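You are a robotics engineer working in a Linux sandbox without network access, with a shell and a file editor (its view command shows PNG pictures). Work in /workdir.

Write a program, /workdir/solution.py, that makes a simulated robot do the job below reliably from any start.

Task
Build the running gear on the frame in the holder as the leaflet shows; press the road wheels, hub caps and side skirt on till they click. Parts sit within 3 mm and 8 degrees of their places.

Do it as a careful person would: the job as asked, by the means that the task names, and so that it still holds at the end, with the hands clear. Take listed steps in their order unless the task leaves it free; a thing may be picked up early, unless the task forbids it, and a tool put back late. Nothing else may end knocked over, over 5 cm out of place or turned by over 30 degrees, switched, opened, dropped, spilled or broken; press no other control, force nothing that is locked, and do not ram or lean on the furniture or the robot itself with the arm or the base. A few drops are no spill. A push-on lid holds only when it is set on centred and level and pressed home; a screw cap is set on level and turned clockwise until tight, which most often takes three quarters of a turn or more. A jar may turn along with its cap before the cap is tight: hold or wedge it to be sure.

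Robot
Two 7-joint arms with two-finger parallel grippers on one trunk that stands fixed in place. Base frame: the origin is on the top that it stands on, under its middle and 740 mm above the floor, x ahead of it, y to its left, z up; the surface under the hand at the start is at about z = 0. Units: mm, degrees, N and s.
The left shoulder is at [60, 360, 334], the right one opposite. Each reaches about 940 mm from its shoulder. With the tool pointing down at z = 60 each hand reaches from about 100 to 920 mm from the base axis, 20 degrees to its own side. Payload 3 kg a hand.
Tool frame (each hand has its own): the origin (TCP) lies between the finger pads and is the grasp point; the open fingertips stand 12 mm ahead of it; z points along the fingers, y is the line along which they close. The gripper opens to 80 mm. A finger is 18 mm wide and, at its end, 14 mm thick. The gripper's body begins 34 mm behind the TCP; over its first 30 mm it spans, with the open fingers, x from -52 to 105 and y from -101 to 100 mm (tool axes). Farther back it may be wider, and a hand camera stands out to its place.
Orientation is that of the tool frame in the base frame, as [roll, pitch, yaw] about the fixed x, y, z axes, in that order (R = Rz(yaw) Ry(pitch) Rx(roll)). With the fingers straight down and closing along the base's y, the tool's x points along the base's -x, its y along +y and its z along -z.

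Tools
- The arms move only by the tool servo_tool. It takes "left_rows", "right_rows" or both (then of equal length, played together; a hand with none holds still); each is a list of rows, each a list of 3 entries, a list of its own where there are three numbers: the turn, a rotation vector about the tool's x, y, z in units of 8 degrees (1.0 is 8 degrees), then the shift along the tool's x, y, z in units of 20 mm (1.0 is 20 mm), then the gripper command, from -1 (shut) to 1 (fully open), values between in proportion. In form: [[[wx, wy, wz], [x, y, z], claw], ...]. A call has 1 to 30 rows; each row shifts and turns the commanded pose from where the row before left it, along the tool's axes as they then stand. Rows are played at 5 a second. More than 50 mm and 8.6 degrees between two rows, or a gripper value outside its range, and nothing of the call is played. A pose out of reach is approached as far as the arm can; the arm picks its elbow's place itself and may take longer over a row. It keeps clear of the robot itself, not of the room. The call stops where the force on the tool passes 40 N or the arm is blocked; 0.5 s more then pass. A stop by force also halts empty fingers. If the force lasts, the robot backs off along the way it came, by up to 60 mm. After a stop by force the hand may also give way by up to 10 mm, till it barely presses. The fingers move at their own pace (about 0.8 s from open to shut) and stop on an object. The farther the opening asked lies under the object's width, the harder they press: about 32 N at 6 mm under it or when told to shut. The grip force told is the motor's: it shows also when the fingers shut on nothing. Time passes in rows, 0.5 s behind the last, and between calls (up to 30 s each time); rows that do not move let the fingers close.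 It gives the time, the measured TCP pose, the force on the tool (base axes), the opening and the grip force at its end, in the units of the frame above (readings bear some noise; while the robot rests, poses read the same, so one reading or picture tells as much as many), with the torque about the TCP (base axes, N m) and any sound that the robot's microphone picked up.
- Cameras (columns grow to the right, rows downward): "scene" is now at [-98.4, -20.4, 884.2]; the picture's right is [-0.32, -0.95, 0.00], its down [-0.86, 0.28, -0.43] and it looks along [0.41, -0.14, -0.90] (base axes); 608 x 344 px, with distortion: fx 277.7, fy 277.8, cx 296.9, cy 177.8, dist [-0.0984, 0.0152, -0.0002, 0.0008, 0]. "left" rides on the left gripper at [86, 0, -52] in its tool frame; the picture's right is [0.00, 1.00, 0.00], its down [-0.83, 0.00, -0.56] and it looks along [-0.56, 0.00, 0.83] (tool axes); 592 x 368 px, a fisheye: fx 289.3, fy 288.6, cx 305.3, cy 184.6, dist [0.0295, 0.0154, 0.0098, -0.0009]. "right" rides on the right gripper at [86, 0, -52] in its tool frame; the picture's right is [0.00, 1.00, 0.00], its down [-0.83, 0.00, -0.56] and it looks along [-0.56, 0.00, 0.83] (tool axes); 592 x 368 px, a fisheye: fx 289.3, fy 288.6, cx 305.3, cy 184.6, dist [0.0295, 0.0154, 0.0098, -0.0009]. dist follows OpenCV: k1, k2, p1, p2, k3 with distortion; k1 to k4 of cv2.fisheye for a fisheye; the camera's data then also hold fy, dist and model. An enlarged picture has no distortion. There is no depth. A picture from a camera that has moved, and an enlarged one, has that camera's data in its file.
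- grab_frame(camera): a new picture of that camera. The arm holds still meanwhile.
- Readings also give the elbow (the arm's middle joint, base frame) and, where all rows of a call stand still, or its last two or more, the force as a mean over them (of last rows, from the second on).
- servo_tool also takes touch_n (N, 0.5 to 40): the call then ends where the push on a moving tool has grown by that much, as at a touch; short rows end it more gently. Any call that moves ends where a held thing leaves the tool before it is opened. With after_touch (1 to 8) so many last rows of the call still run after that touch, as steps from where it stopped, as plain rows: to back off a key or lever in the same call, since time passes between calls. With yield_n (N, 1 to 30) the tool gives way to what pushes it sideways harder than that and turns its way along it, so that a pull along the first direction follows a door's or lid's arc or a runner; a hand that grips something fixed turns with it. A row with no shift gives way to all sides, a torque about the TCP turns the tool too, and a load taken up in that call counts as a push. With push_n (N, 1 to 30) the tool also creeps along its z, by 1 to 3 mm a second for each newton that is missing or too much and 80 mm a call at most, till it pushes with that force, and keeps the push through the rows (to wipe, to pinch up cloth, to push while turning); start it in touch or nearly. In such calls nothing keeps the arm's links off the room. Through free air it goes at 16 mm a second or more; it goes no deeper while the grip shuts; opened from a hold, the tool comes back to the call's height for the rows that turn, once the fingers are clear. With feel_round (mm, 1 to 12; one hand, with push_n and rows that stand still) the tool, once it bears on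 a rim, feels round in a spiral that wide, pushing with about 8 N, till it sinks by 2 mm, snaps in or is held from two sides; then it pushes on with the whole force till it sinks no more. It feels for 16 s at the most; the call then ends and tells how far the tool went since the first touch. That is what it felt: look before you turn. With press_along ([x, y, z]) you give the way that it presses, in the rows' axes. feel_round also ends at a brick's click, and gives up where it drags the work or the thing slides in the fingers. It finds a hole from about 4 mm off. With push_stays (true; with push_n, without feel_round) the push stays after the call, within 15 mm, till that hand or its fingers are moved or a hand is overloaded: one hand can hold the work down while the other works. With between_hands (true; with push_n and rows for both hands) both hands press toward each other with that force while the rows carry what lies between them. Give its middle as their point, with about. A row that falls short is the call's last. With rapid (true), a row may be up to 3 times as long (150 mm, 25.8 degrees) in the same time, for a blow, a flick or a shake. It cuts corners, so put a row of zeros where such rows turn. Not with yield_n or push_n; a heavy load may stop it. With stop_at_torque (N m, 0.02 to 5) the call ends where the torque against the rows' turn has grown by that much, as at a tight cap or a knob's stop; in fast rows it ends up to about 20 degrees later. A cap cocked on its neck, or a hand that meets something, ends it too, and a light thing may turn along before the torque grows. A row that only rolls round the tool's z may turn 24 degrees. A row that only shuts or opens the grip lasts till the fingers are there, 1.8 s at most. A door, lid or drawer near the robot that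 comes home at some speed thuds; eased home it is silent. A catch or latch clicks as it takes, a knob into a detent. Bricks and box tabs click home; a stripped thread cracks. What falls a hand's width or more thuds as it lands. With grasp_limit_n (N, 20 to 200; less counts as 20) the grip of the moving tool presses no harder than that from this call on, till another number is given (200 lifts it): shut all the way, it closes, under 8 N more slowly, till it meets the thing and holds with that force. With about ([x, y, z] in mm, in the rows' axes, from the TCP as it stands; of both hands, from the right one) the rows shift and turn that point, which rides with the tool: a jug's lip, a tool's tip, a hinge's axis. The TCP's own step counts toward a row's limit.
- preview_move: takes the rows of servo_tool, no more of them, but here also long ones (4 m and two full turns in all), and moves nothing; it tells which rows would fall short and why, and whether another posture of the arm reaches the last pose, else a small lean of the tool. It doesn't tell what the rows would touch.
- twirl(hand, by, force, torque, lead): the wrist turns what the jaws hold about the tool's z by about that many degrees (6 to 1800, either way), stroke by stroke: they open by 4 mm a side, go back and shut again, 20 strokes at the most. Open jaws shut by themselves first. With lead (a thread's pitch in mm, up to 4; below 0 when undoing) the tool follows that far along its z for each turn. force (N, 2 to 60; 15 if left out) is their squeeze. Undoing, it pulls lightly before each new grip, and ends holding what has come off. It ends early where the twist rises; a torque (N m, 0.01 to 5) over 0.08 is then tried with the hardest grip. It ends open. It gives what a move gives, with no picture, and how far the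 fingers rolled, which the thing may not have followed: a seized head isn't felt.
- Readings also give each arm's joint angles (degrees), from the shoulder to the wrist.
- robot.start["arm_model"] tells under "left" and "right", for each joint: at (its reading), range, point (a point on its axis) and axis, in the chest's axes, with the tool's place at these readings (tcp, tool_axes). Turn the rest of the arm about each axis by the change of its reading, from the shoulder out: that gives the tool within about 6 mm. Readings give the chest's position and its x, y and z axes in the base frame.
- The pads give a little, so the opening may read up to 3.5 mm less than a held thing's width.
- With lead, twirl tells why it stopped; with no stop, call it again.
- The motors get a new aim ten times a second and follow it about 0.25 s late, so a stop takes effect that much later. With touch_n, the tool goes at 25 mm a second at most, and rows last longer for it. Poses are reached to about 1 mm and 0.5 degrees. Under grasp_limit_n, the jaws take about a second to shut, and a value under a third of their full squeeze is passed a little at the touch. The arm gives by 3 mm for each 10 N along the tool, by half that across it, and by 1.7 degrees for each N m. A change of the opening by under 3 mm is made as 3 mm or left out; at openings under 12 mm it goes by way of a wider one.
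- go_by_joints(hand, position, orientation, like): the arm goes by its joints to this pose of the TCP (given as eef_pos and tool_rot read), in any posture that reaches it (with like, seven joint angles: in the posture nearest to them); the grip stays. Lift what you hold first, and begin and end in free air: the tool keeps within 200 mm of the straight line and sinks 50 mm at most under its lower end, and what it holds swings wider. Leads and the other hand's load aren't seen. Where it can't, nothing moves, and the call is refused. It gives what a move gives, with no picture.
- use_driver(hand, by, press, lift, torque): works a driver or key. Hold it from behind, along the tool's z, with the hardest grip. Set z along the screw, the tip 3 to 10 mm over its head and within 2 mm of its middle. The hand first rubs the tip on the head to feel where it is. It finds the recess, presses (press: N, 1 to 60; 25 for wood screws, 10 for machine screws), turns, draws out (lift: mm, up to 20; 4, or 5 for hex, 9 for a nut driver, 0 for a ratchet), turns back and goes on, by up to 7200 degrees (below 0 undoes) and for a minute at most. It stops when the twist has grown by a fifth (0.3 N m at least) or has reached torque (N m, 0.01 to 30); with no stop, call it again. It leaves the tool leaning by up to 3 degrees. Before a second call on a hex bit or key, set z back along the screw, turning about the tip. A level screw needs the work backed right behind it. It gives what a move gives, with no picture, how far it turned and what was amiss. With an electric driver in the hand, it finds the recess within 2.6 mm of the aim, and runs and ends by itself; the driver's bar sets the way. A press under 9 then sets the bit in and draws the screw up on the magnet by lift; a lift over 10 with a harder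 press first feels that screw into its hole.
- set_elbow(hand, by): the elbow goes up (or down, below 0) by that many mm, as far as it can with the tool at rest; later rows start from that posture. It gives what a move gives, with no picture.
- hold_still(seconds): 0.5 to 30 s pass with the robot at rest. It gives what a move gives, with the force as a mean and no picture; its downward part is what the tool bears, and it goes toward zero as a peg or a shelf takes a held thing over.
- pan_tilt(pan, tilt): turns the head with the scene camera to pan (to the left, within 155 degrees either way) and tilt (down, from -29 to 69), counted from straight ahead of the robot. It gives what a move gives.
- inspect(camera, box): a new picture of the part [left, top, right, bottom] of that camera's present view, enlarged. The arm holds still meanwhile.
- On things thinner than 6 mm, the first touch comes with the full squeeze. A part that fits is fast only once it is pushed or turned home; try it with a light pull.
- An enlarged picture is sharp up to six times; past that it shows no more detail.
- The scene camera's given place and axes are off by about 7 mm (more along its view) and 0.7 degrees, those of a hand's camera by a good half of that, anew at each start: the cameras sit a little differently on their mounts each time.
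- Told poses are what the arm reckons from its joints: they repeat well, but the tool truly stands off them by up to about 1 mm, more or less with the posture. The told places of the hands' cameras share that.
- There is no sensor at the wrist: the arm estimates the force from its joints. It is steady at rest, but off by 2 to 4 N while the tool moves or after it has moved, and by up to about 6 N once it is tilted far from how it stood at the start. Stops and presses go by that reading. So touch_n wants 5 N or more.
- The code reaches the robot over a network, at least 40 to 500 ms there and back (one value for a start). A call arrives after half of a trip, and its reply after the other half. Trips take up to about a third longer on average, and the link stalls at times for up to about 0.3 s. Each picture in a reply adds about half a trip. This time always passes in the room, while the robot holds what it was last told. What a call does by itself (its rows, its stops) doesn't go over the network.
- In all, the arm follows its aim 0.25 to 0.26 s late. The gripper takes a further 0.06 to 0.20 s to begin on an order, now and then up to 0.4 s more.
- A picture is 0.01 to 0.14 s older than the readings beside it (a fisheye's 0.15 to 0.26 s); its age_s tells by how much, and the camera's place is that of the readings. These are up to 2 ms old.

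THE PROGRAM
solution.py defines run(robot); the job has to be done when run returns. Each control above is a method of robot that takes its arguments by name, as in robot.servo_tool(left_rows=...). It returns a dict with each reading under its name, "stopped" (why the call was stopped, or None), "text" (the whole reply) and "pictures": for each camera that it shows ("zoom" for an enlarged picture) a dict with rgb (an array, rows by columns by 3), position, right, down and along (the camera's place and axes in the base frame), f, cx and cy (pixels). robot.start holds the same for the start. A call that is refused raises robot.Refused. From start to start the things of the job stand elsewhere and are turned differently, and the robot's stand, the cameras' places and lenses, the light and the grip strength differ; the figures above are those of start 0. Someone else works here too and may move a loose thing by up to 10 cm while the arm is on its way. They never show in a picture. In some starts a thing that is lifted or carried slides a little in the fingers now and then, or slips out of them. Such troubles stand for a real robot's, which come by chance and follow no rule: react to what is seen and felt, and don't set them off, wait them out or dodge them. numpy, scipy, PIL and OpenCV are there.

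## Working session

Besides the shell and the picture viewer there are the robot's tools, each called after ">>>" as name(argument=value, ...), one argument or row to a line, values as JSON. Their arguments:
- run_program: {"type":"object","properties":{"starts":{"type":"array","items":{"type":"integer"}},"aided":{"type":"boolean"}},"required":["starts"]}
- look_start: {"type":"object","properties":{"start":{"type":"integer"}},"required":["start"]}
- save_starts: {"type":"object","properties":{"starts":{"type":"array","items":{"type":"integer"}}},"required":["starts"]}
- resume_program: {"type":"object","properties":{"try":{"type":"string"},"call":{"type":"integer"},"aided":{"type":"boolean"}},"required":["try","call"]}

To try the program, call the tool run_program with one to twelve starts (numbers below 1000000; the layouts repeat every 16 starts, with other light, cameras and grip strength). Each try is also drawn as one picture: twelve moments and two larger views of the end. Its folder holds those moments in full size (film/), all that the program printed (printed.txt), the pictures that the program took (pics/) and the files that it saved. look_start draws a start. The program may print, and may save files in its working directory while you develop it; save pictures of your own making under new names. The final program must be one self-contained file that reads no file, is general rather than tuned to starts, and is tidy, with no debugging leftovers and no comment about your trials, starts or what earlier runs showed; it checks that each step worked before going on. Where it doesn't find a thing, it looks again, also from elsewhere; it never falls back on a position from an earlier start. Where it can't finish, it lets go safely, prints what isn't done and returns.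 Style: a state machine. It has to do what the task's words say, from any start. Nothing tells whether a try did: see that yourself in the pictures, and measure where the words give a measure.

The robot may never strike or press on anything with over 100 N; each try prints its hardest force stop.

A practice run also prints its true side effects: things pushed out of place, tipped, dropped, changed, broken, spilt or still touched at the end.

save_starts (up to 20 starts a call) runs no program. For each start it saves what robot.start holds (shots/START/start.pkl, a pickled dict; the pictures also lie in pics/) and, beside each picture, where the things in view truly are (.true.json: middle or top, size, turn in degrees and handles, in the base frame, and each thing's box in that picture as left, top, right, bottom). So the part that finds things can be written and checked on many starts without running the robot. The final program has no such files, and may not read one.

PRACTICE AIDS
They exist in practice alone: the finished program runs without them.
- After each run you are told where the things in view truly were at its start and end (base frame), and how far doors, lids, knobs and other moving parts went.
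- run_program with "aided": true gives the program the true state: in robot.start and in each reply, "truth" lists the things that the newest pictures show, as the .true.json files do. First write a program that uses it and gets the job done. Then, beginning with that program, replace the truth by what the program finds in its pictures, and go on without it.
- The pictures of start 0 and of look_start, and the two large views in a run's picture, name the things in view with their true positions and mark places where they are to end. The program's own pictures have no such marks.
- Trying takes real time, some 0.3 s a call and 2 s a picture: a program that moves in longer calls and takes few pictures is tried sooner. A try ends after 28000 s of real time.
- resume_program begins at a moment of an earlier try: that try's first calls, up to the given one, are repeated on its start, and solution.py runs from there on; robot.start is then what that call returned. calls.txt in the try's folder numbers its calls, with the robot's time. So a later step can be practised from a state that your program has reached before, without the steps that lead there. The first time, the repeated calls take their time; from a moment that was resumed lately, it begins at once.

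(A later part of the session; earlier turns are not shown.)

>>> resume_program(
  try="049_start4814",
  call=358,
  aided=true,
)

```text
start 4814: the program ran to its end; ended at 633 s after 11 calls; force stops 1, the hardest at 40 N; side effects: gear skirt is still touched; picture: runs/050_start4814/film.png
truly, at the start (base frame, mm): smooth idler middle [372.0, 355.0, 14.0], turned -97.0 degrees; toothed sprocket middle [325.0, -342.0, 14.0], turned -83.0 degrees; moulded track middle [202.0, 44.0, 10.0], turned -63.0 degrees; big road wheel middle [245.0, 298.0, 14.0], turned -97.0 degrees; big road wheel middle [324.0, 288.0, 14.0], turned -97.0 degrees; big road wheel middle [404.0, 279.0, 14.0], turned -97.0 degrees; big road wheel middle [198.0, -285.0, 14.0], turned -83.0 degrees; big road wheel middle [277.0, -275.0, 14.0], turned -83.0 degrees; big road wheel middle [356.0, -266.0, 14.0], turned -83.0 degrees; hub cap middle [293.0, 365.0, 11.0], turned -97.0 degrees; side skirt middle [481.0, 11.0, 6.0], turned -98.0 degrees; leaflet middle [647.0, 53.0, 133.0], turned -91.0 degrees; blue kitting tray middle [328.0, 324.0, 7.0], turned -97.0 degrees; track side frame middle [380.0, -10.0, 25.0], turned -90.0 degrees; red tape gun middle [158.0, 704.0, 29.0], turned 10.0 degrees
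truly, at the end (base frame, mm): smooth idler middle [381.0, 128.0, 23.0], turned -97.0 degrees; toothed sprocket middle [380.0, -149.0, 23.0], turned -80.0 degrees; moulded track middle [373.0, -10.0, 22.0], turned -90.0 degrees; big road wheel middle [369.0, -70.0, 23.0], turned -128.0 degrees; big road wheel middle [369.0, 90.0, 23.0], turned -82.0 degrees; big road wheel middle [369.0, 50.0, 23.0], turned -99.0 degrees; big road wheel middle [369.0, -110.0, 23.0], turned -90.0 degrees; big road wheel middle [369.0, -30.0, 23.0], turned -72.0 degrees; big road wheel middle [369.0, 10.0, 23.0], turned -81.0 degrees; hub cap middle [381.0, 129.0, 37.0], turned -97.0 degrees; side skirt middle [400.0, -10.0, 38.0], turned -90.0 degrees; track side frame middle [380.0, -10.0, 24.0], turned -90.0 degrees; leaflet middle [647.0, 53.0, 133.0], turned -91.0 degrees; blue kitting tray middle [281.0, -311.0, 7.0], turned -83.0 degrees; blue kitting tray middle [328.0, 324.0, 7.0], turned -97.0 degrees
start [397.5  62.2 149.7] F [-0.7  0.1  0.1] None None
['arm_model', 'chest axes', 'chest position', 'head pan, tilt', 'left_eef_pos', 'left_elbow', 'left_finger_gap', 'left_force', 'left_grasp_force', 'left_joint angles', 'left_mean force', 'left_moment', 'left_tool_rot', 'pictures', "right joints allow a turn about the tool's z of", 'right_eef_pos', 'right_elbow', 'right_finger_gap', 'right_force', 'right_grasp_force', 'right_joint angles', 'right_mean force', 'right_moment', 'right_tool_rot', 'stopped', 'text', 'time', 'truth']
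    track [374.0, -10.0, 23.0] [14.0, 32.0] 0    skirt [399.0, -9.0, 40.0] [26.0, 54.0] 38    frame [380.0, -10.0, 25.0] [8.0, 42.0] 0
over [399.6 -10.6  81. ] F [-0.4 -0.2 -0.1] None None
    track [374.0, -10.0, 23.0] [14.0, 32.0] 0    skirt [399.0, -9.0, 40.0] [26.0, 54.0] 38    frame [380.0, -10.0, 25.0] [8.0, 42.0] 0
touch [400.2 -10.3  65.1] F [-1.1 -0.6  0.5] None stopped in row 7 (right hand): the force on the tool changed
    track [374.0, -10.0, 23.0] [14.0, 32.0] 0    skirt [399.0, -10.0, 40.0] [26.0, 53.0] 34    frame [380.0, -10.0, 25.0] [8.0, 42.0] 0
press [400.6 -10.5  64.6] F [-0.4 -2.6  7. ] None None
    track [374.0, -10.0, 23.0] [14.0, 32.0] 0    skirt [399.0, -10.0, 40.0] [27.0, 53.0] 32    frame [380.0, -10.0, 25.0] [8.0, 42.0] 0
press [402.3 -10.4  61.9] F [-0.9 -9.8 26.8] None None
    track [374.0, -10.0, 23.0] [14.0, 32.0] 0    skirt [399.0, -10.0, 39.0] [28.0, 50.0] 24    frame [380.0, -10.0, 25.0] [8.0, 42.0] 0
press+yield [403.4 -12.2  56.1] F [ 2.4 -2.   4.6] snap stopped in row 12 (right hand): the force on the tool passed
    track [373.0, -10.0, 23.0] [14.0, 32.0] 0    skirt [399.0, -10.0, 38.0] [33.0, 42.0] 0    frame [379.0, -10.0, 25.0] [8.0, 42.0] 0
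```

```bash
cd /workdir; cat dev/mk.sh; wc -l dev/src/*; cat dev/src/f_job.py
```

```text
cd /workdir; cat dev/src/[a-f]_*.py "$@" > solution.py; python3 -m pyflakes solution.py 2>/dev/null; python3 -c "import ast;ast.parse(open('solution.py').read())"
  113 dev/src/a_geometry.py
  250 dev/src/b_vision.py
  288 dev/src/c_parts.py
  162 dev/src/d_arm.py
  434 dev/src/e_table.py
  608 dev/src/f_job.py
 1855 total


# ------------------------------------------------------------------ the job

class State(Enum):
    SURVEY = auto()
    CALIBRATE = auto()
    SEARCH = auto()
    SWEEP = auto()
    HUNT = auto()
    EXAMINE = auto()
    CHOOSE = auto()
    APPROACH = auto()
    DRAG = auto()
    HOOK = auto()
    GRASP = auto()
    CARRY = auto()
    ALIGN = auto()
    TURN_OVER = auto()
    INSERT = auto()
    PRESS = auto()
    RELEASE = auto()
    CHECK = auto()
    TAMP = auto()
    SET_DOWN = auto()
    RECOVER = auto()
    INSPECT = auto()
    WITHDRAW = auto()
    END = auto()


# How often a state may be entered for one seat before the job is given up.
PATIENCE = {
    State.SURVEY: 3, State.CALIBRATE: 3, State.SEARCH: 5, State.SWEEP: 2, State.EXAMINE: 25,
    State.CHOOSE: 45, State.APPROACH: 25, State.ALIGN: 25, State.TURN_OVER: 4, State.TAMP: 3,
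}
USUAL_PATIENCE = 12

HEAD_AIMS = [(0, 62), (20, 62), (-20, 62)]
CARRY_HEIGHT, LOOK_HEIGHT = 75.0, 150.0
HANDOVER = pose(400, 0, 300)


class Job:
    """The state machine. Each state is a method that returns the next state."""

    def __init__(self, robot):
        self.robot, self.arms = robot, [Arm(robot, 'left'), Arm(robot, 'right')]
        self.table, self.visits = None, Counter()
        self.head_picture, self.frame_picture = None, None
        self.head_mount, self.head_cast = np.zeros(6), np.zeros(2)
        self.earlier_views = []  # the table as the head saw it before the present part was moved
        self.suspects = []       # places where a lost part may lie
        self.plan = None         # what is being done for the present seat
        self.tried = []          # the poses at which a hand has tried to take a part for this seat
        self.fresh = []          # the parts that the working hand has just seen
        self.held = None         # the held part's pose in the hand's frame
        self.clicks_before = 0   # the clicks that the working arm had made before this part went on

    @property
    def seat(self):
        return next((seat for seat in self.table.seats if not seat.is_filled), None)

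    @property
    def arm(self):
        return self.plan.arm

    def run(self):
        state = State.SURVEY
        while state is not State.END:
            self.visits[state] += 1
            if self.visits[state] > PATIENCE.get(state, USUAL_PATIENCE):
                state = State.WITHDRAW
            try:
                state = getattr(self, state.name.lower())()
            except (self.robot.Refused, ValueError, cv2.error) as fault:
                print(f'The step {state.name} broke off: {fault}')
                state = State.END if state is State.WITHDRAW else State.RECOVER
        self.report()

    def report(self):
        undone = [seat.name + (' (no click heard)' if seat.is_filled else '')
                  for seat in (self.table.seats if self.table else seats_in_order())
                  if not (seat.is_filled and seat.is_fast)]
        print('Not done: ' + ', '.join(undone) if undone else 'The running gear is complete.')

    # ---- moves and looks that several states share

    def shape(self, arm):
        """The hand's shape, with that of the part that it holds."""
        shape = hand_shape(arm.opening)
        if self.held is not None and arm is self.arm:
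            kind, (x, _, z) = self.plan.part.kind, self.held[:3]
            shape = np.vstack([shape, (x - kind.length / 2, x + kind.length / 2, kind.width / 2, z)])
        return shape

    def way(self, arm, goal, height):
        """Stops that lead up to at least that height, across with an upright hand, and down to the goal."""
        start, over = (at_height(at, max(at[2], height)) for at in (arm.aim, arm.unwound(goal)))
        leave, arrive = (at if arm.strain(pose(*at[:4])) else pose(*at[:4]) for at in (start, over))
        across = route(self.table, arm, leave, arrive, self.shape(arm)) if self.table else []
        return [start, leave, *across, over, at_height(over, goal[2])]

    def hub(self, arm):
        """A pose in free air over the frame, from which the arm may move by its joints."""
        return pose(self.table.frame[0] - 20, self.table.frame[1], 170, arm.easy_yaw)

    def park(self, arm):
        if not arm.is_parked:
            if self.table:
                arm.go(*self.way(arm, self.hub(arm), CARRY_HEIGHT), rest=0)
            rest = arm.rest_pose
            arm.is_parked = arm.swing_to(rest) or arm.go(*self.way(arm, rest, rest[2]))

    def untwist(self, arm):
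        """Work near its own base winds an arm's shoulder up; this brings the elbow back on top."""
        if arm.is_twisted:
            arm.go(*self.way(arm, self.hub(arm), CARRY_HEIGHT + 25), rest=0)
            arm.swing_to(self.hub(arm))

    def take_turn(self, arm):
        """Gets the other arm out of this one's way."""
        for other in self.arms:
            if other is not arm:
                self.park(other)

    def travel(self, arm, goal, height=CARRY_HEIGHT, **options):
        self.take_turn(arm)
        arm.is_parked = False
        if apart(goal, arm.aim) > 100:
            self.untwist(arm)
        return arm.go(*self.way(arm, goal, height), **options)

    def head_zoom(self, middle, half_x, half_y):
        """An enlarged picture of that part of the table from the head camera."""
        wide = View(self.head_picture)
        corners = wide.project(middle + np.array(list(product((-half_x, half_x), (-half_y, half_y), [0]))))
        box = np.r_[np.maximum(corners.min(0), 0), np.minimum(corners.max(0), wide.size)]
        return self.robot.inspect(camera='scene', box=box.astype(int).tolist())['pictures']['zoom']

    def look_round(self, arm, place, reach):
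        """Notes the loose parts that the hand's camera shows within reach of the place."""
        area = np.repeat(place[:2], 2) + reach * np.array([-1, 1, -1, 1])
        kinds = [kind for kind in self.table.wanted() if kind.is_round or kind is self.seat.kind]
        self.fresh = self.table.note([arm.view()], area, kinds)

    def just_saw(self, kind):
        return any(part.kind is kind for part in self.fresh)

    def holds_anything(self):
        return self.held is not None and self.arm.gap > 2

    def still_holds(self):
        """Tells whether the fingers hold the part, and squarely unless it has fallen."""
        part, gap = self.plan.part, self.arm.gap
        return gap > 2 if part.tilt else abs(gap - HANDLING[part.kind].gap) < 2.5

    def seat_pose(self):
        """The seat's pose as the working arm reckons it."""
        return composed(self.arm.frame, self.seat.place)

    def hand_for(self, at, lift=0.0):
        """The hand's pose that brings the held part upright to a pose, or that far above it."""
        return self.arm.unwound(composed(at + pose(z=lift), inverted(self.held)))

    def hand_over_seat(self, lift):
        place = self.seat_pose()
        if self.seat.kind.is_round:
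            place[3] = self.arm.aim[3] + self.held[3]
        return self.hand_for(place, lift)

    def underside(self):
        return composed(self.arm.at, self.held)[2]

    def see_held(self, view):
        """Measures the part's pose in the fingers, where it may have slid or tipped."""
        arm, kind = self.arm, self.plan.part.kind.in_full()

        def in_hand(values):
            return composed(values * (1, 1, 1, 0, 1, 0), pose(yaw=values[3]))

        guess, spread = pose(*self.held[:4]), (5, 2, 1.5, 3, 1.5 if kind.is_round else 6, 0)
        fits = [fit_thing(view, kind, guess + pose(pitch=pitch), spread, span,
                          None if kind.is_round else [0], lambda values: composed(arm.at, in_hand(values)))
                for pitch, span in ((0, 3), (0, 10), (6, 5), (-6, 5))]
        values, support, _ = max(fits, key=lambda fit: fit[1] - abs(fit[0][4]) / 100)
        if kind.is_round:
            values[3] = guess[3]
        if support > 0.45:
            self.held = in_hand(values)
        return support > 0.45

    def has_clicked(self):
        return self.arm.clicks - self.clicks_before >= self.seat.clicks

    def push_home(self):
        """Presses with the seat's force and, where that brings no click, harder and free of side load."""
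        self.arm.press(self.seat.force)
        if not self.has_clicked():
            self.arm.press(1.2 * self.seat.force, rest=12, yield_n=2)

    def head_view(self):
        """The frame as the head sees it, with both hands out of the way."""
        for arm in self.arms:
            self.park(arm)
        return View(self.head_zoom(self.table.frame[:3], 90, 200), self.head_mount, self.head_cast)

    def table_views(self):
        """The whole table as the head sees it, with both hands out of the way."""
        for arm in self.arms:
            self.park(arm)
        return [View(self.head_zoom(np.array([360, self.table.frame[1] + y, 0]), 280, 250),
                     self.head_mount, self.head_cast) for y in (350, 0, -350)]

    # ---- the states

    def survey(self):
        """Finds the frame and the leaflet with the head camera."""
        for arm in self.arms:
            arm.rise_to(max(arm.aim[2], 350), rest=0)
            self.park(arm)
        pan, tilt = HEAD_AIMS[self.visits[State.SURVEY] - 1]
        self.robot.pan_tilt(pan=pan, tilt=tilt)
        self.head_picture = self.robot.grab_frame(camera='scene')['pictures']['scene']
        for place in likely_places(View(self.head_picture), FRAME, (150, 700, -500, 500), 0, 3):
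            self.frame_picture = self.head_zoom(place[:3] + (40, 0, 0), 200, 360)
            view = View(self.frame_picture)
            frame, support, _ = fit_thing(view, FRAME, place, (30, 30, 15, 5, 0, 0), 12)
            if support > 0.6:
                self.head_cast = colour_cast(view, frame)
                self.table = Table(at_height(frame, 0), self.arms)
                self.find_leaflet(View(self.frame_picture, cast=self.head_cast))
                return State.CALIBRATE
        return State.SURVEY

    def find_leaflet(self, view):
        x, y = self.table.frame[:2]
        found = find([view], LEAFLET, (x + 60, x + 330, y - 380, y + 380), lambda at: 0, 12)
        self.table.leaflet = found[0] if found else self.table.leaflet

    def calibrate(self):
        """Measures the bare frame with each hand's camera, and all cameras by the frame."""
        for arm in self.arms:
            if arm.frame is not None:
                continue
            pictures, arm.opening = [], 80.0
            for x, y, z, turn in ((10, 0, 150, 0), (-11, 100, 90, 1), (-11, -70, 90, 1)):
                place = pose(*(self.table.frame[:2] + (x, y * arm.side)), z, turn * arm.easy_yaw)
                self.travel(arm, place, rest=2)
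                pictures.append(arm.picture())
            frame, mount, cast, worth = calibrate(
                pictures, self.table.frame, (30, 30, 0.5, 3, 0, 0), (5, 5, 8, 0.5, 0.5, 0.5), [8, 20])
            if worth < 0.8:
                return State.SURVEY
            arm.frame, arm.mount, arm.cast = frame, mount, cast
        self.table.frame = np.mean([arm.frame for arm in self.arms], 0)
        _, self.head_mount, self.head_cast, _ = calibrate(
            [self.frame_picture], self.table.frame, np.zeros(6), (5, 5, 8, 0.7, 0.7, 0.7), [10, 20, 30, 45])
        self.find_leaflet(View(self.frame_picture, self.head_mount, self.head_cast))
        return State.SEARCH

    def search(self):
        """Finds the trays and all loose parts with the head camera."""
        table, views = self.table, self.table_views()
        self.earlier_views = self.earlier_views or views
        table.trays = find(views, TRAY, table.area(), lambda at: MAT_TOP, 2) or table.trays
        table.loose, self.fresh = [part for part in table.loose if part.is_examined], []
        table.note(views, table.area(), table.wanted())
        if self.visits[State.SEARCH] == 3:
            return State.HUNT
        return State.CHOOSE if any(part.kind is self.seat.kind for part in table.loose) else State.SWEEP

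    def sweep(self):
        """Looks over the table with the hands' cameras for a part that the head doesn't see."""
        for arm in self.arms:
            for x, y in ((-60, 40), (-30, 250), (60, 420)):
                place = pose(self.table.frame[0] + x, self.table.frame[1] + y * arm.side, 200)
                for yaw in (arm.easy_yaw, 2 * arm.easy_yaw):
                    if arm.may_take(place + pose(yaw=yaw)):
                        self.travel(arm, place + pose(yaw=yaw), 200, rest=2)
                        self.look_round(arm, place, 300)
                    if self.just_saw(self.seat.kind):
                        return State.CHOOSE
        return State.HUNT

    def hunt(self):
        """Looks for a part that has fallen, by what has changed on the table."""
        table, kind = self.table, self.seat.kind
        balls = [(part.at[:3] + (0, 0, z), kind.width / 2 + 5)
                 for part in table.known() if part.kind is kind for z in (0, kind.height)]
        change = Change(self.table_views(), self.earlier_views, balls)
        self.suspects = [lowered(change, kind, place, table.floor(place))
                         for place in likely_places(change, FALLEN[kind], table.area(), MAT_TOP, 3)]
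        if self.plan and self.plan.part.kind is kind:
            self.suspects.append(self.plan.part.at * (1, 1, 1, 1, 0, 0))
        return State.EXAMINE

    def examine(self):
        """Looks at a suspect place from several sides, to see whether and how the part lies there."""
        if not self.suspects:
            return State.SEARCH
        table, kind, place = self.table, self.seat.kind, self.suspects.pop(0)
        arm, looks = max(((arm, looks_at(table, arm, kind, place)) for arm in self.arms),
                         key=lambda choice: (len(choice[1]), -apart(place, choice[0].base)))
        arm.opening, self.fresh, views = 80.0, [], []
        for look in looks:
            self.travel(arm, look, look[2], rest=2)
            middle = to_local(arm.at, place[:3] + (0, 0, kind.height / 2))
            views.append(arm.close_view(middle, (200, 150)) if kind.is_round else arm.view())
        part = find_fallen(views, kind, place, View(self.head_picture)) if len(views) > 1 else None
        if part is None or any(np.linalg.norm((part.at - other.at)[:3]) < 6 for other in table.known()
                               if other.kind.is_round == kind.is_round):
            return State.EXAMINE
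        table.loose.append(part)
        return State.CHOOSE

    def look_pose(self, plan):
        height = CARRY_HEIGHT if plan.part.kind.is_round else LOOK_HEIGHT
        return at_height(plan.hand(plan.part.at), max(height, plan.part.top() + 40))

    def is_over(self, plan):
        """Tells whether the hand stands over the plan's part and has just seen it."""
        look, hand = self.look_pose(plan), plan.arm.aim
        return plan.part in self.fresh and apart(look, hand) < 40 and abs(look[3] - hand[3]) < 35

    def cost(self, plan):
        """A fallen part comes first, a plan under way is kept, and a grip that failed is changed."""
        start = plan.start()
        repeats = sum(arm is plan.arm and (np.abs(start - at) < (20, 20, 20, 25, 10, 10)).all()
                      for arm, at in self.tried)
        is_stray = plan.part.is_examined or self.table.is_at_frame(plan.part.at)
        return plan.cost() - 8 * self.is_over(plan) - 100 * is_stray + 10 * repeats

    def lies_on_seat(self, part):
        """Tells whether a loose part has come to lie on the present seat, and only needs pressing."""
        fits = self.plan is not None and part.kind is self.seat.kind and not part.tilt
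        return fits and apart(part.at, self.seat_pose()) < 4

    def choose(self):
        """Picks a part, an arm and a grip for the next seat."""
        if self.seat is None:
            return State.INSPECT
        placed = next(filter(self.lies_on_seat, self.table.loose), None)
        if placed:
            self.table.loose.remove(placed)
            return State.TAMP
        if self.plan and not self.fresh:
            self.untwist(self.arm)
        for plan in plans_for(self.table, self.arms, self.seat, self.cost):
            arm, look = plan.arm, self.look_pose(plan)
            self.take_turn(arm)
            end = plan.hand(plan.goal)
            stops = [*self.way(arm, look, look[2]), plan.start(), look, at_height(end, look[2]), end]
            if arm.reaches(*stops):
                self.plan = plan
                return self.taking_state() if self.is_over(plan) else State.APPROACH
        return State.SEARCH

    def taking_state(self):
        return {Purpose.DRAG: State.DRAG, Purpose.HOOK: State.HOOK}.get(self.plan.purpose, State.GRASP)

    def approach(self):
        """Goes over the part and looks where it lies now."""
        plan, look = self.plan, self.look_pose(self.plan)
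        self.arm.opening = plan.opening
        arrived = self.travel(self.arm, look, look[2], rest=2)
        if plan.part.is_examined:
            return self.taking_state()
        self.table.loose.remove(plan.part)
        self.look_round(self.arm, plan.part.at, 130 if plan.part.kind.is_round else 260)
        if not (arrived and self.just_saw(plan.part.kind)):
            self.tried.append((self.arm, plan.start()))
        return State.CHOOSE

    def come_down(self, hand, top):
        """Goes to just above a part's top and then feels its way down to the pose."""
        arm = self.arm
        above = at_height(hand, top + FINGERTIP + 5)
        arm.opening, self.fresh = self.plan.opening, []
        arrived = arm.go(at_height(hand, arm.aim[2]), at_height(above, above[2] + 15), rest=0)
        if arrived and not arm.touches_twice(above[2], pace=5):
            arm.settle(above, (0.5, 0.5, 3, 1, 1, 1))
            touched = arm.touches_twice(hand[2] + max(0.0, arm.aim[2] - arm.at[2]))
            if not touched and arm.at[2] > hand[2] + 1.5:
                arm.touch_down(arm.aim[2] - (arm.at[2] - hand[2]))

    def leave_slid(self):
        """Draws back from a part that should now lie flat at the goal; the next approach checks that."""
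        part, goal = self.plan.part, self.plan.goal
        part.at, part.tilt, part.is_examined = pose(*goal[:2], MAT_TOP, goal[3]), 0.0, False
        self.arm.rise_to(CARRY_HEIGHT, rest=0)
        return State.CHOOSE

    def drag(self):
        """Slides the skirt along under two fingertips."""
        arm, plan = self.arm, self.plan
        start, end = plan.start(), plan.hand(plan.goal)
        self.come_down(start - pose(z=5), plan.part.top())
        if abs(arm.at[2] - start[2]) < 3 + 2 * plan.part.is_examined:
            arm.press(8, at_height(arm.aim + 1.05 * (end - start), arm.aim[2]), rest=1)
        return self.leave_slid()

    def hook(self):
        """Pulls the track along by two fingertips in its loop."""
        arm, plan = self.arm, self.plan
        self.tried.append((arm, plan.start()))
        self.come_down(plan.start(), plan.part.top())
        arm.rise_to(arm.at[2] + 1, rest=0)
        arm.go(at_height(plan.hand(plan.goal), arm.aim[2]), pace=4, touch_n=15)
        return self.leave_slid()

    def grasp(self):
        """Takes the part, and checks by the fingers' gap that it is held."""
        arm, part, start = self.arm, self.plan.part, self.plan.start()
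        self.tried.append((arm, start))
        self.come_down(start, part.top())
        if arm.at[2] > start[2] + (4 if part.is_examined else 2.5):
            return State.RECOVER
        arm.grip(0)
        if not self.still_holds():
            return State.RECOVER
        self.table.loose.remove(part)
        self.held = inverted(self.plan.grip + pose(z=arm.at[2] - start[2] + abs(self.plan.lean) / 4))
        return State.CARRY

    def carry(self):
        """Brings the held part to above its goal, and checks that it is still held."""
        arm, plan, kind = self.arm, self.plan, self.plan.part.kind
        height = CARRY_HEIGHT + (25 if plan.part.is_examined else 0 if kind.is_round else 8)
        end = at_height(plan.hand(plan.goal), height)
        if plan.purpose is Purpose.SEAT and kind.is_round:
            end[2:4] = self.seat.entry + 10 - self.held[2], self.roomiest_yaw(plan.hand(plan.goal))
        elif plan.purpose is Purpose.SEAT:
            end[0] += HANDLING[kind].aside
        arrived = self.travel(arm, end, height, rest=2)
        if not self.still_holds():
            return State.RECOVER
        return State.ALIGN if arrived and plan.purpose is Purpose.SEAT else State.SET_DOWN

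    def roomiest_yaw(self, hand):
        """A yaw near the hand's at which its fingers clear the parts beside the seat."""
        shape, obstacles = hand_shape(self.seat.kind.width + 8), self.table.obstacles()
        above_plate = obstacles[(obstacles[:, 2] > 20) & (np.hypot(*(obstacles[:, :2] - hand[:2]).T) > 17)]
        return hand[3] + max((0, 8, -8, 16, -16), key=lambda turn: min(
            4, clearance(shape, hand + pose(yaw=turn), above_plate)))

    def align(self):
        """Brings the held part over its seat, by where it is seen to sit in the fingers."""
        arm, seat = self.arm, self.seat
        view = arm.close_view() if seat.kind.is_round else arm.view()
        if not self.see_held(view) or np.abs(self.held[4:]).max() > 10:
            return State.SET_DOWN
        if seat.kind is SKIRT and not shows_print(view, composed(arm.at, self.held)):
            return State.TURN_OVER
        hover = self.hand_over_seat(seat.entry + 2 - seat.place[2])
        if not seat.kind.is_round:
            arm.go(at_height(hover, arm.aim[2]), hover + pose(z=15), pace=20, rest=0)
        arm.go(at_height(hover, arm.aim[2]), hover, pace=5, rest=0)
        arm.settle(hover, (0.25, 0.25, 1.2, 2 if seat.kind.is_round else 0.1, 0.5, 0.5))
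        return State.INSERT if self.still_holds() else State.RECOVER

    def turn_over(self):
        """Passes a skirt that is upside down to the other hand, which takes it from the other face."""
        giver, taker = self.arm, next(arm for arm in self.arms if arm is not self.arm)
        (x, _, z, yaw), handling = self.held[:4], HANDLING[SKIRT]
        beside = 35 if x > 35 else -35
        offer = HANDOVER + pose(roll=-90 * giver.side)
        take = composed(offer, pose(beside, 0, z + SKIRT.height - handling.height, roll=180))
        self.travel(giver, HANDOVER, HANDOVER[2], rest=0)
        taker.opening, taker.is_parked = SKIRT.width + 24, False
        is_offered = giver.go(offer, swing=6) and self.still_holds()
        if is_offered and taker.go(*(composed(take, pose(z=back)) for back in (150, 40)), swing=6, rest=0):
            taker.go(take, pace=5, touch_n=15)
            taker.settle(take, (2, 0.7, 0.7, 1, 1, 1))
            taker.grip(0)
        if abs(taker.gap - handling.gap) < 2.5:
            self.held = pose(x - beside, 0, -handling.height, -yaw)
            self.plan = replace(self.plan, arm=taker, grip=inverted(self.held))
        idle = giver if self.arm is taker else taker
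        idle.grip(SKIRT.width + 24)
        idle.go(composed(idle.aim, pose(z=60)), pace=15, rest=0)
        idle.is_parked = idle.go(idle.rest_pose, swing=6, rest=0)
        self.arm.go(HANDOVER, swing=6, rest=0)
        return State.CARRY

    def insert(self):
        """Lowers the part onto its pins, and feels for them if it bears on top."""
        arm, seat = self.arm, self.seat
        self.clicks_before = arm.clicks
        arm.touch_down(self.hand_over_seat(0)[2], force=9, pace=2)
        if self.underside() > seat.place[2] + 3.2:
            arm.press(10, feel_round=3)
        if not self.still_holds():
            return State.RECOVER
        if self.underside() < seat.place[2] + 3.2 or arm.clicks > self.clicks_before:
            return State.PRESS
        arm.rise_to(seat.entry + 12 - self.held[2], pace=10, rest=0)
        return State.CARRY if self.visits[State.INSERT] % 3 else State.SET_DOWN

    def press(self):
        """Presses the part home."""
        self.push_home()
        return State.RELEASE

    def let_go(self, height):
        self.arm.grip(self.plan.part.kind.width + 8)
        self.held = None
        self.arm.go(at_height(self.arm.aim, self.arm.aim[2] + 25), pace=12, rest=0)
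        self.arm.rise_to(height, rest=2)

    def release(self):
        """Leaves the part on its seat."""
        self.let_go(CARRY_HEIGHT + 10)
        return State.CHECK

    def check(self):
        """Looks whether the part is on its seat; one that should click has to have been heard to."""
        arm, seat = self.arm, self.seat
        if not (seat.kind.is_round and shows_seated(arm.view(), arm.frame, seat)
                or shows_seated(self.head_view(), self.table.frame, seat)):
            return State.RECOVER
        seat.is_fast = self.has_clicked()
        if not seat.is_fast and self.visits[State.TAMP] < 2:
            return State.TAMP
        seat.is_filled = True
        if seat.kind is TRACK:
            self.earlier_views = self.table_views()
        self.visits, self.tried = Counter(), []
        return State.CHOOSE

    def tamp(self):
        """Presses a part that hasn't clicked with the shut fingertips."""
        arm, seat = self.arm, self.seat
        spot = pose(*self.seat_pose()[:3], arm.easy_yaw) + pose(z=seat.kind.height + FINGERTIP)
        arm.grip(0)
        self.travel(arm, spot + pose(z=9), rest=0)
        arm.touch_down(spot[2] - 3)
        self.push_home()
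        arm.rise_to(CARRY_HEIGHT, rest=0)
        arm.opening = seat.kind.width + 16
        arm.rise_to(CARRY_HEIGHT + 10, rest=2)
        return State.CHECK

    def set_down(self):
        """Lays the held part down: where the plan wants it, where it lay, or on a free place."""
        arm, plan, table = self.arm, self.plan, self.table
        part, obstacles = plan.part, table.obstacles()
        places = [plan.goal] if plan.purpose is Purpose.STAGE else []
        places += [] if table.is_at_frame(part.at) else [part.at]
        places += free_places(table, part, lane_shifts(table, part), [0, 90, -90, 180], obstacles)
        opening = part.kind.width + 8
        for at in [*places, part.at]:
            hand = self.hand_for(at)
            in_reach = arm.may_take(hand) and arm.strain(hand) < arm.strain(plan.start()) + 5
            if in_reach and clearance(hand_shape(opening), hand, obstacles) > (0 if at is plan.goal else 5):
                break
        arrived = self.travel(arm, hand + pose(z=15), CARRY_HEIGHT + 25, rest=0)
        if not self.holds_anything():
            return State.RECOVER
        if not (arm.touch_down(hand[2] - 12, force=6) and self.underside() < at[2] + 18 or arrived):
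            return State.SET_DOWN
        arm.rise_to(arm.at[2], rest=0)
        lies_as_planned = plan.purpose is Purpose.STAGE and not part.tilt and self.still_holds()
        self.let_go(CARRY_HEIGHT)
        plan.part = Part(part.kind, at)
        if not lies_as_planned:
            return State.HUNT
        table.loose.append(plan.part)
        return State.CHOOSE

    def recover(self):
        """Opens, draws back and looks afresh, after a miss, a knock or a slip."""
        if self.plan is None or self.seat is None:
            return State.WITHDRAW
        arm, part = self.arm, self.plan.part
        if self.holds_anything():
            return State.SET_DOWN
        self.held, was_missed = None, part in self.table.loose
        if was_missed:
            self.table.loose.remove(part)
        arm.grip(max(self.plan.opening, min(arm.gap + 6, 80)))
        arm.rise_to(max(arm.aim[2], LOOK_HEIGHT), rest=2)
        if was_missed and not part.is_examined:
            self.look_round(arm, arm.at, 260)
            if self.just_saw(part.kind):
                return State.CHOOSE
        return State.HUNT

    def inspect(self):
        """Looks the finished work over; the caps and the skirt hide some of it."""
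        view = self.head_view()
        for seat in self.table.seats:
            if seat.kind not in (IDLER, SPROCKET, TRACK):
                seat.is_filled = shows_seated(view, self.table.frame, seat)
        return State.WITHDRAW

    def withdraw(self):
        """Lays down what is still held, and takes both hands clear."""
        for _ in range(3):
            if self.holds_anything():
                self.set_down()
        for arm in self.arms:
            self.park(arm)
        return State.END


def run(robot):
    Job(robot).run()
```

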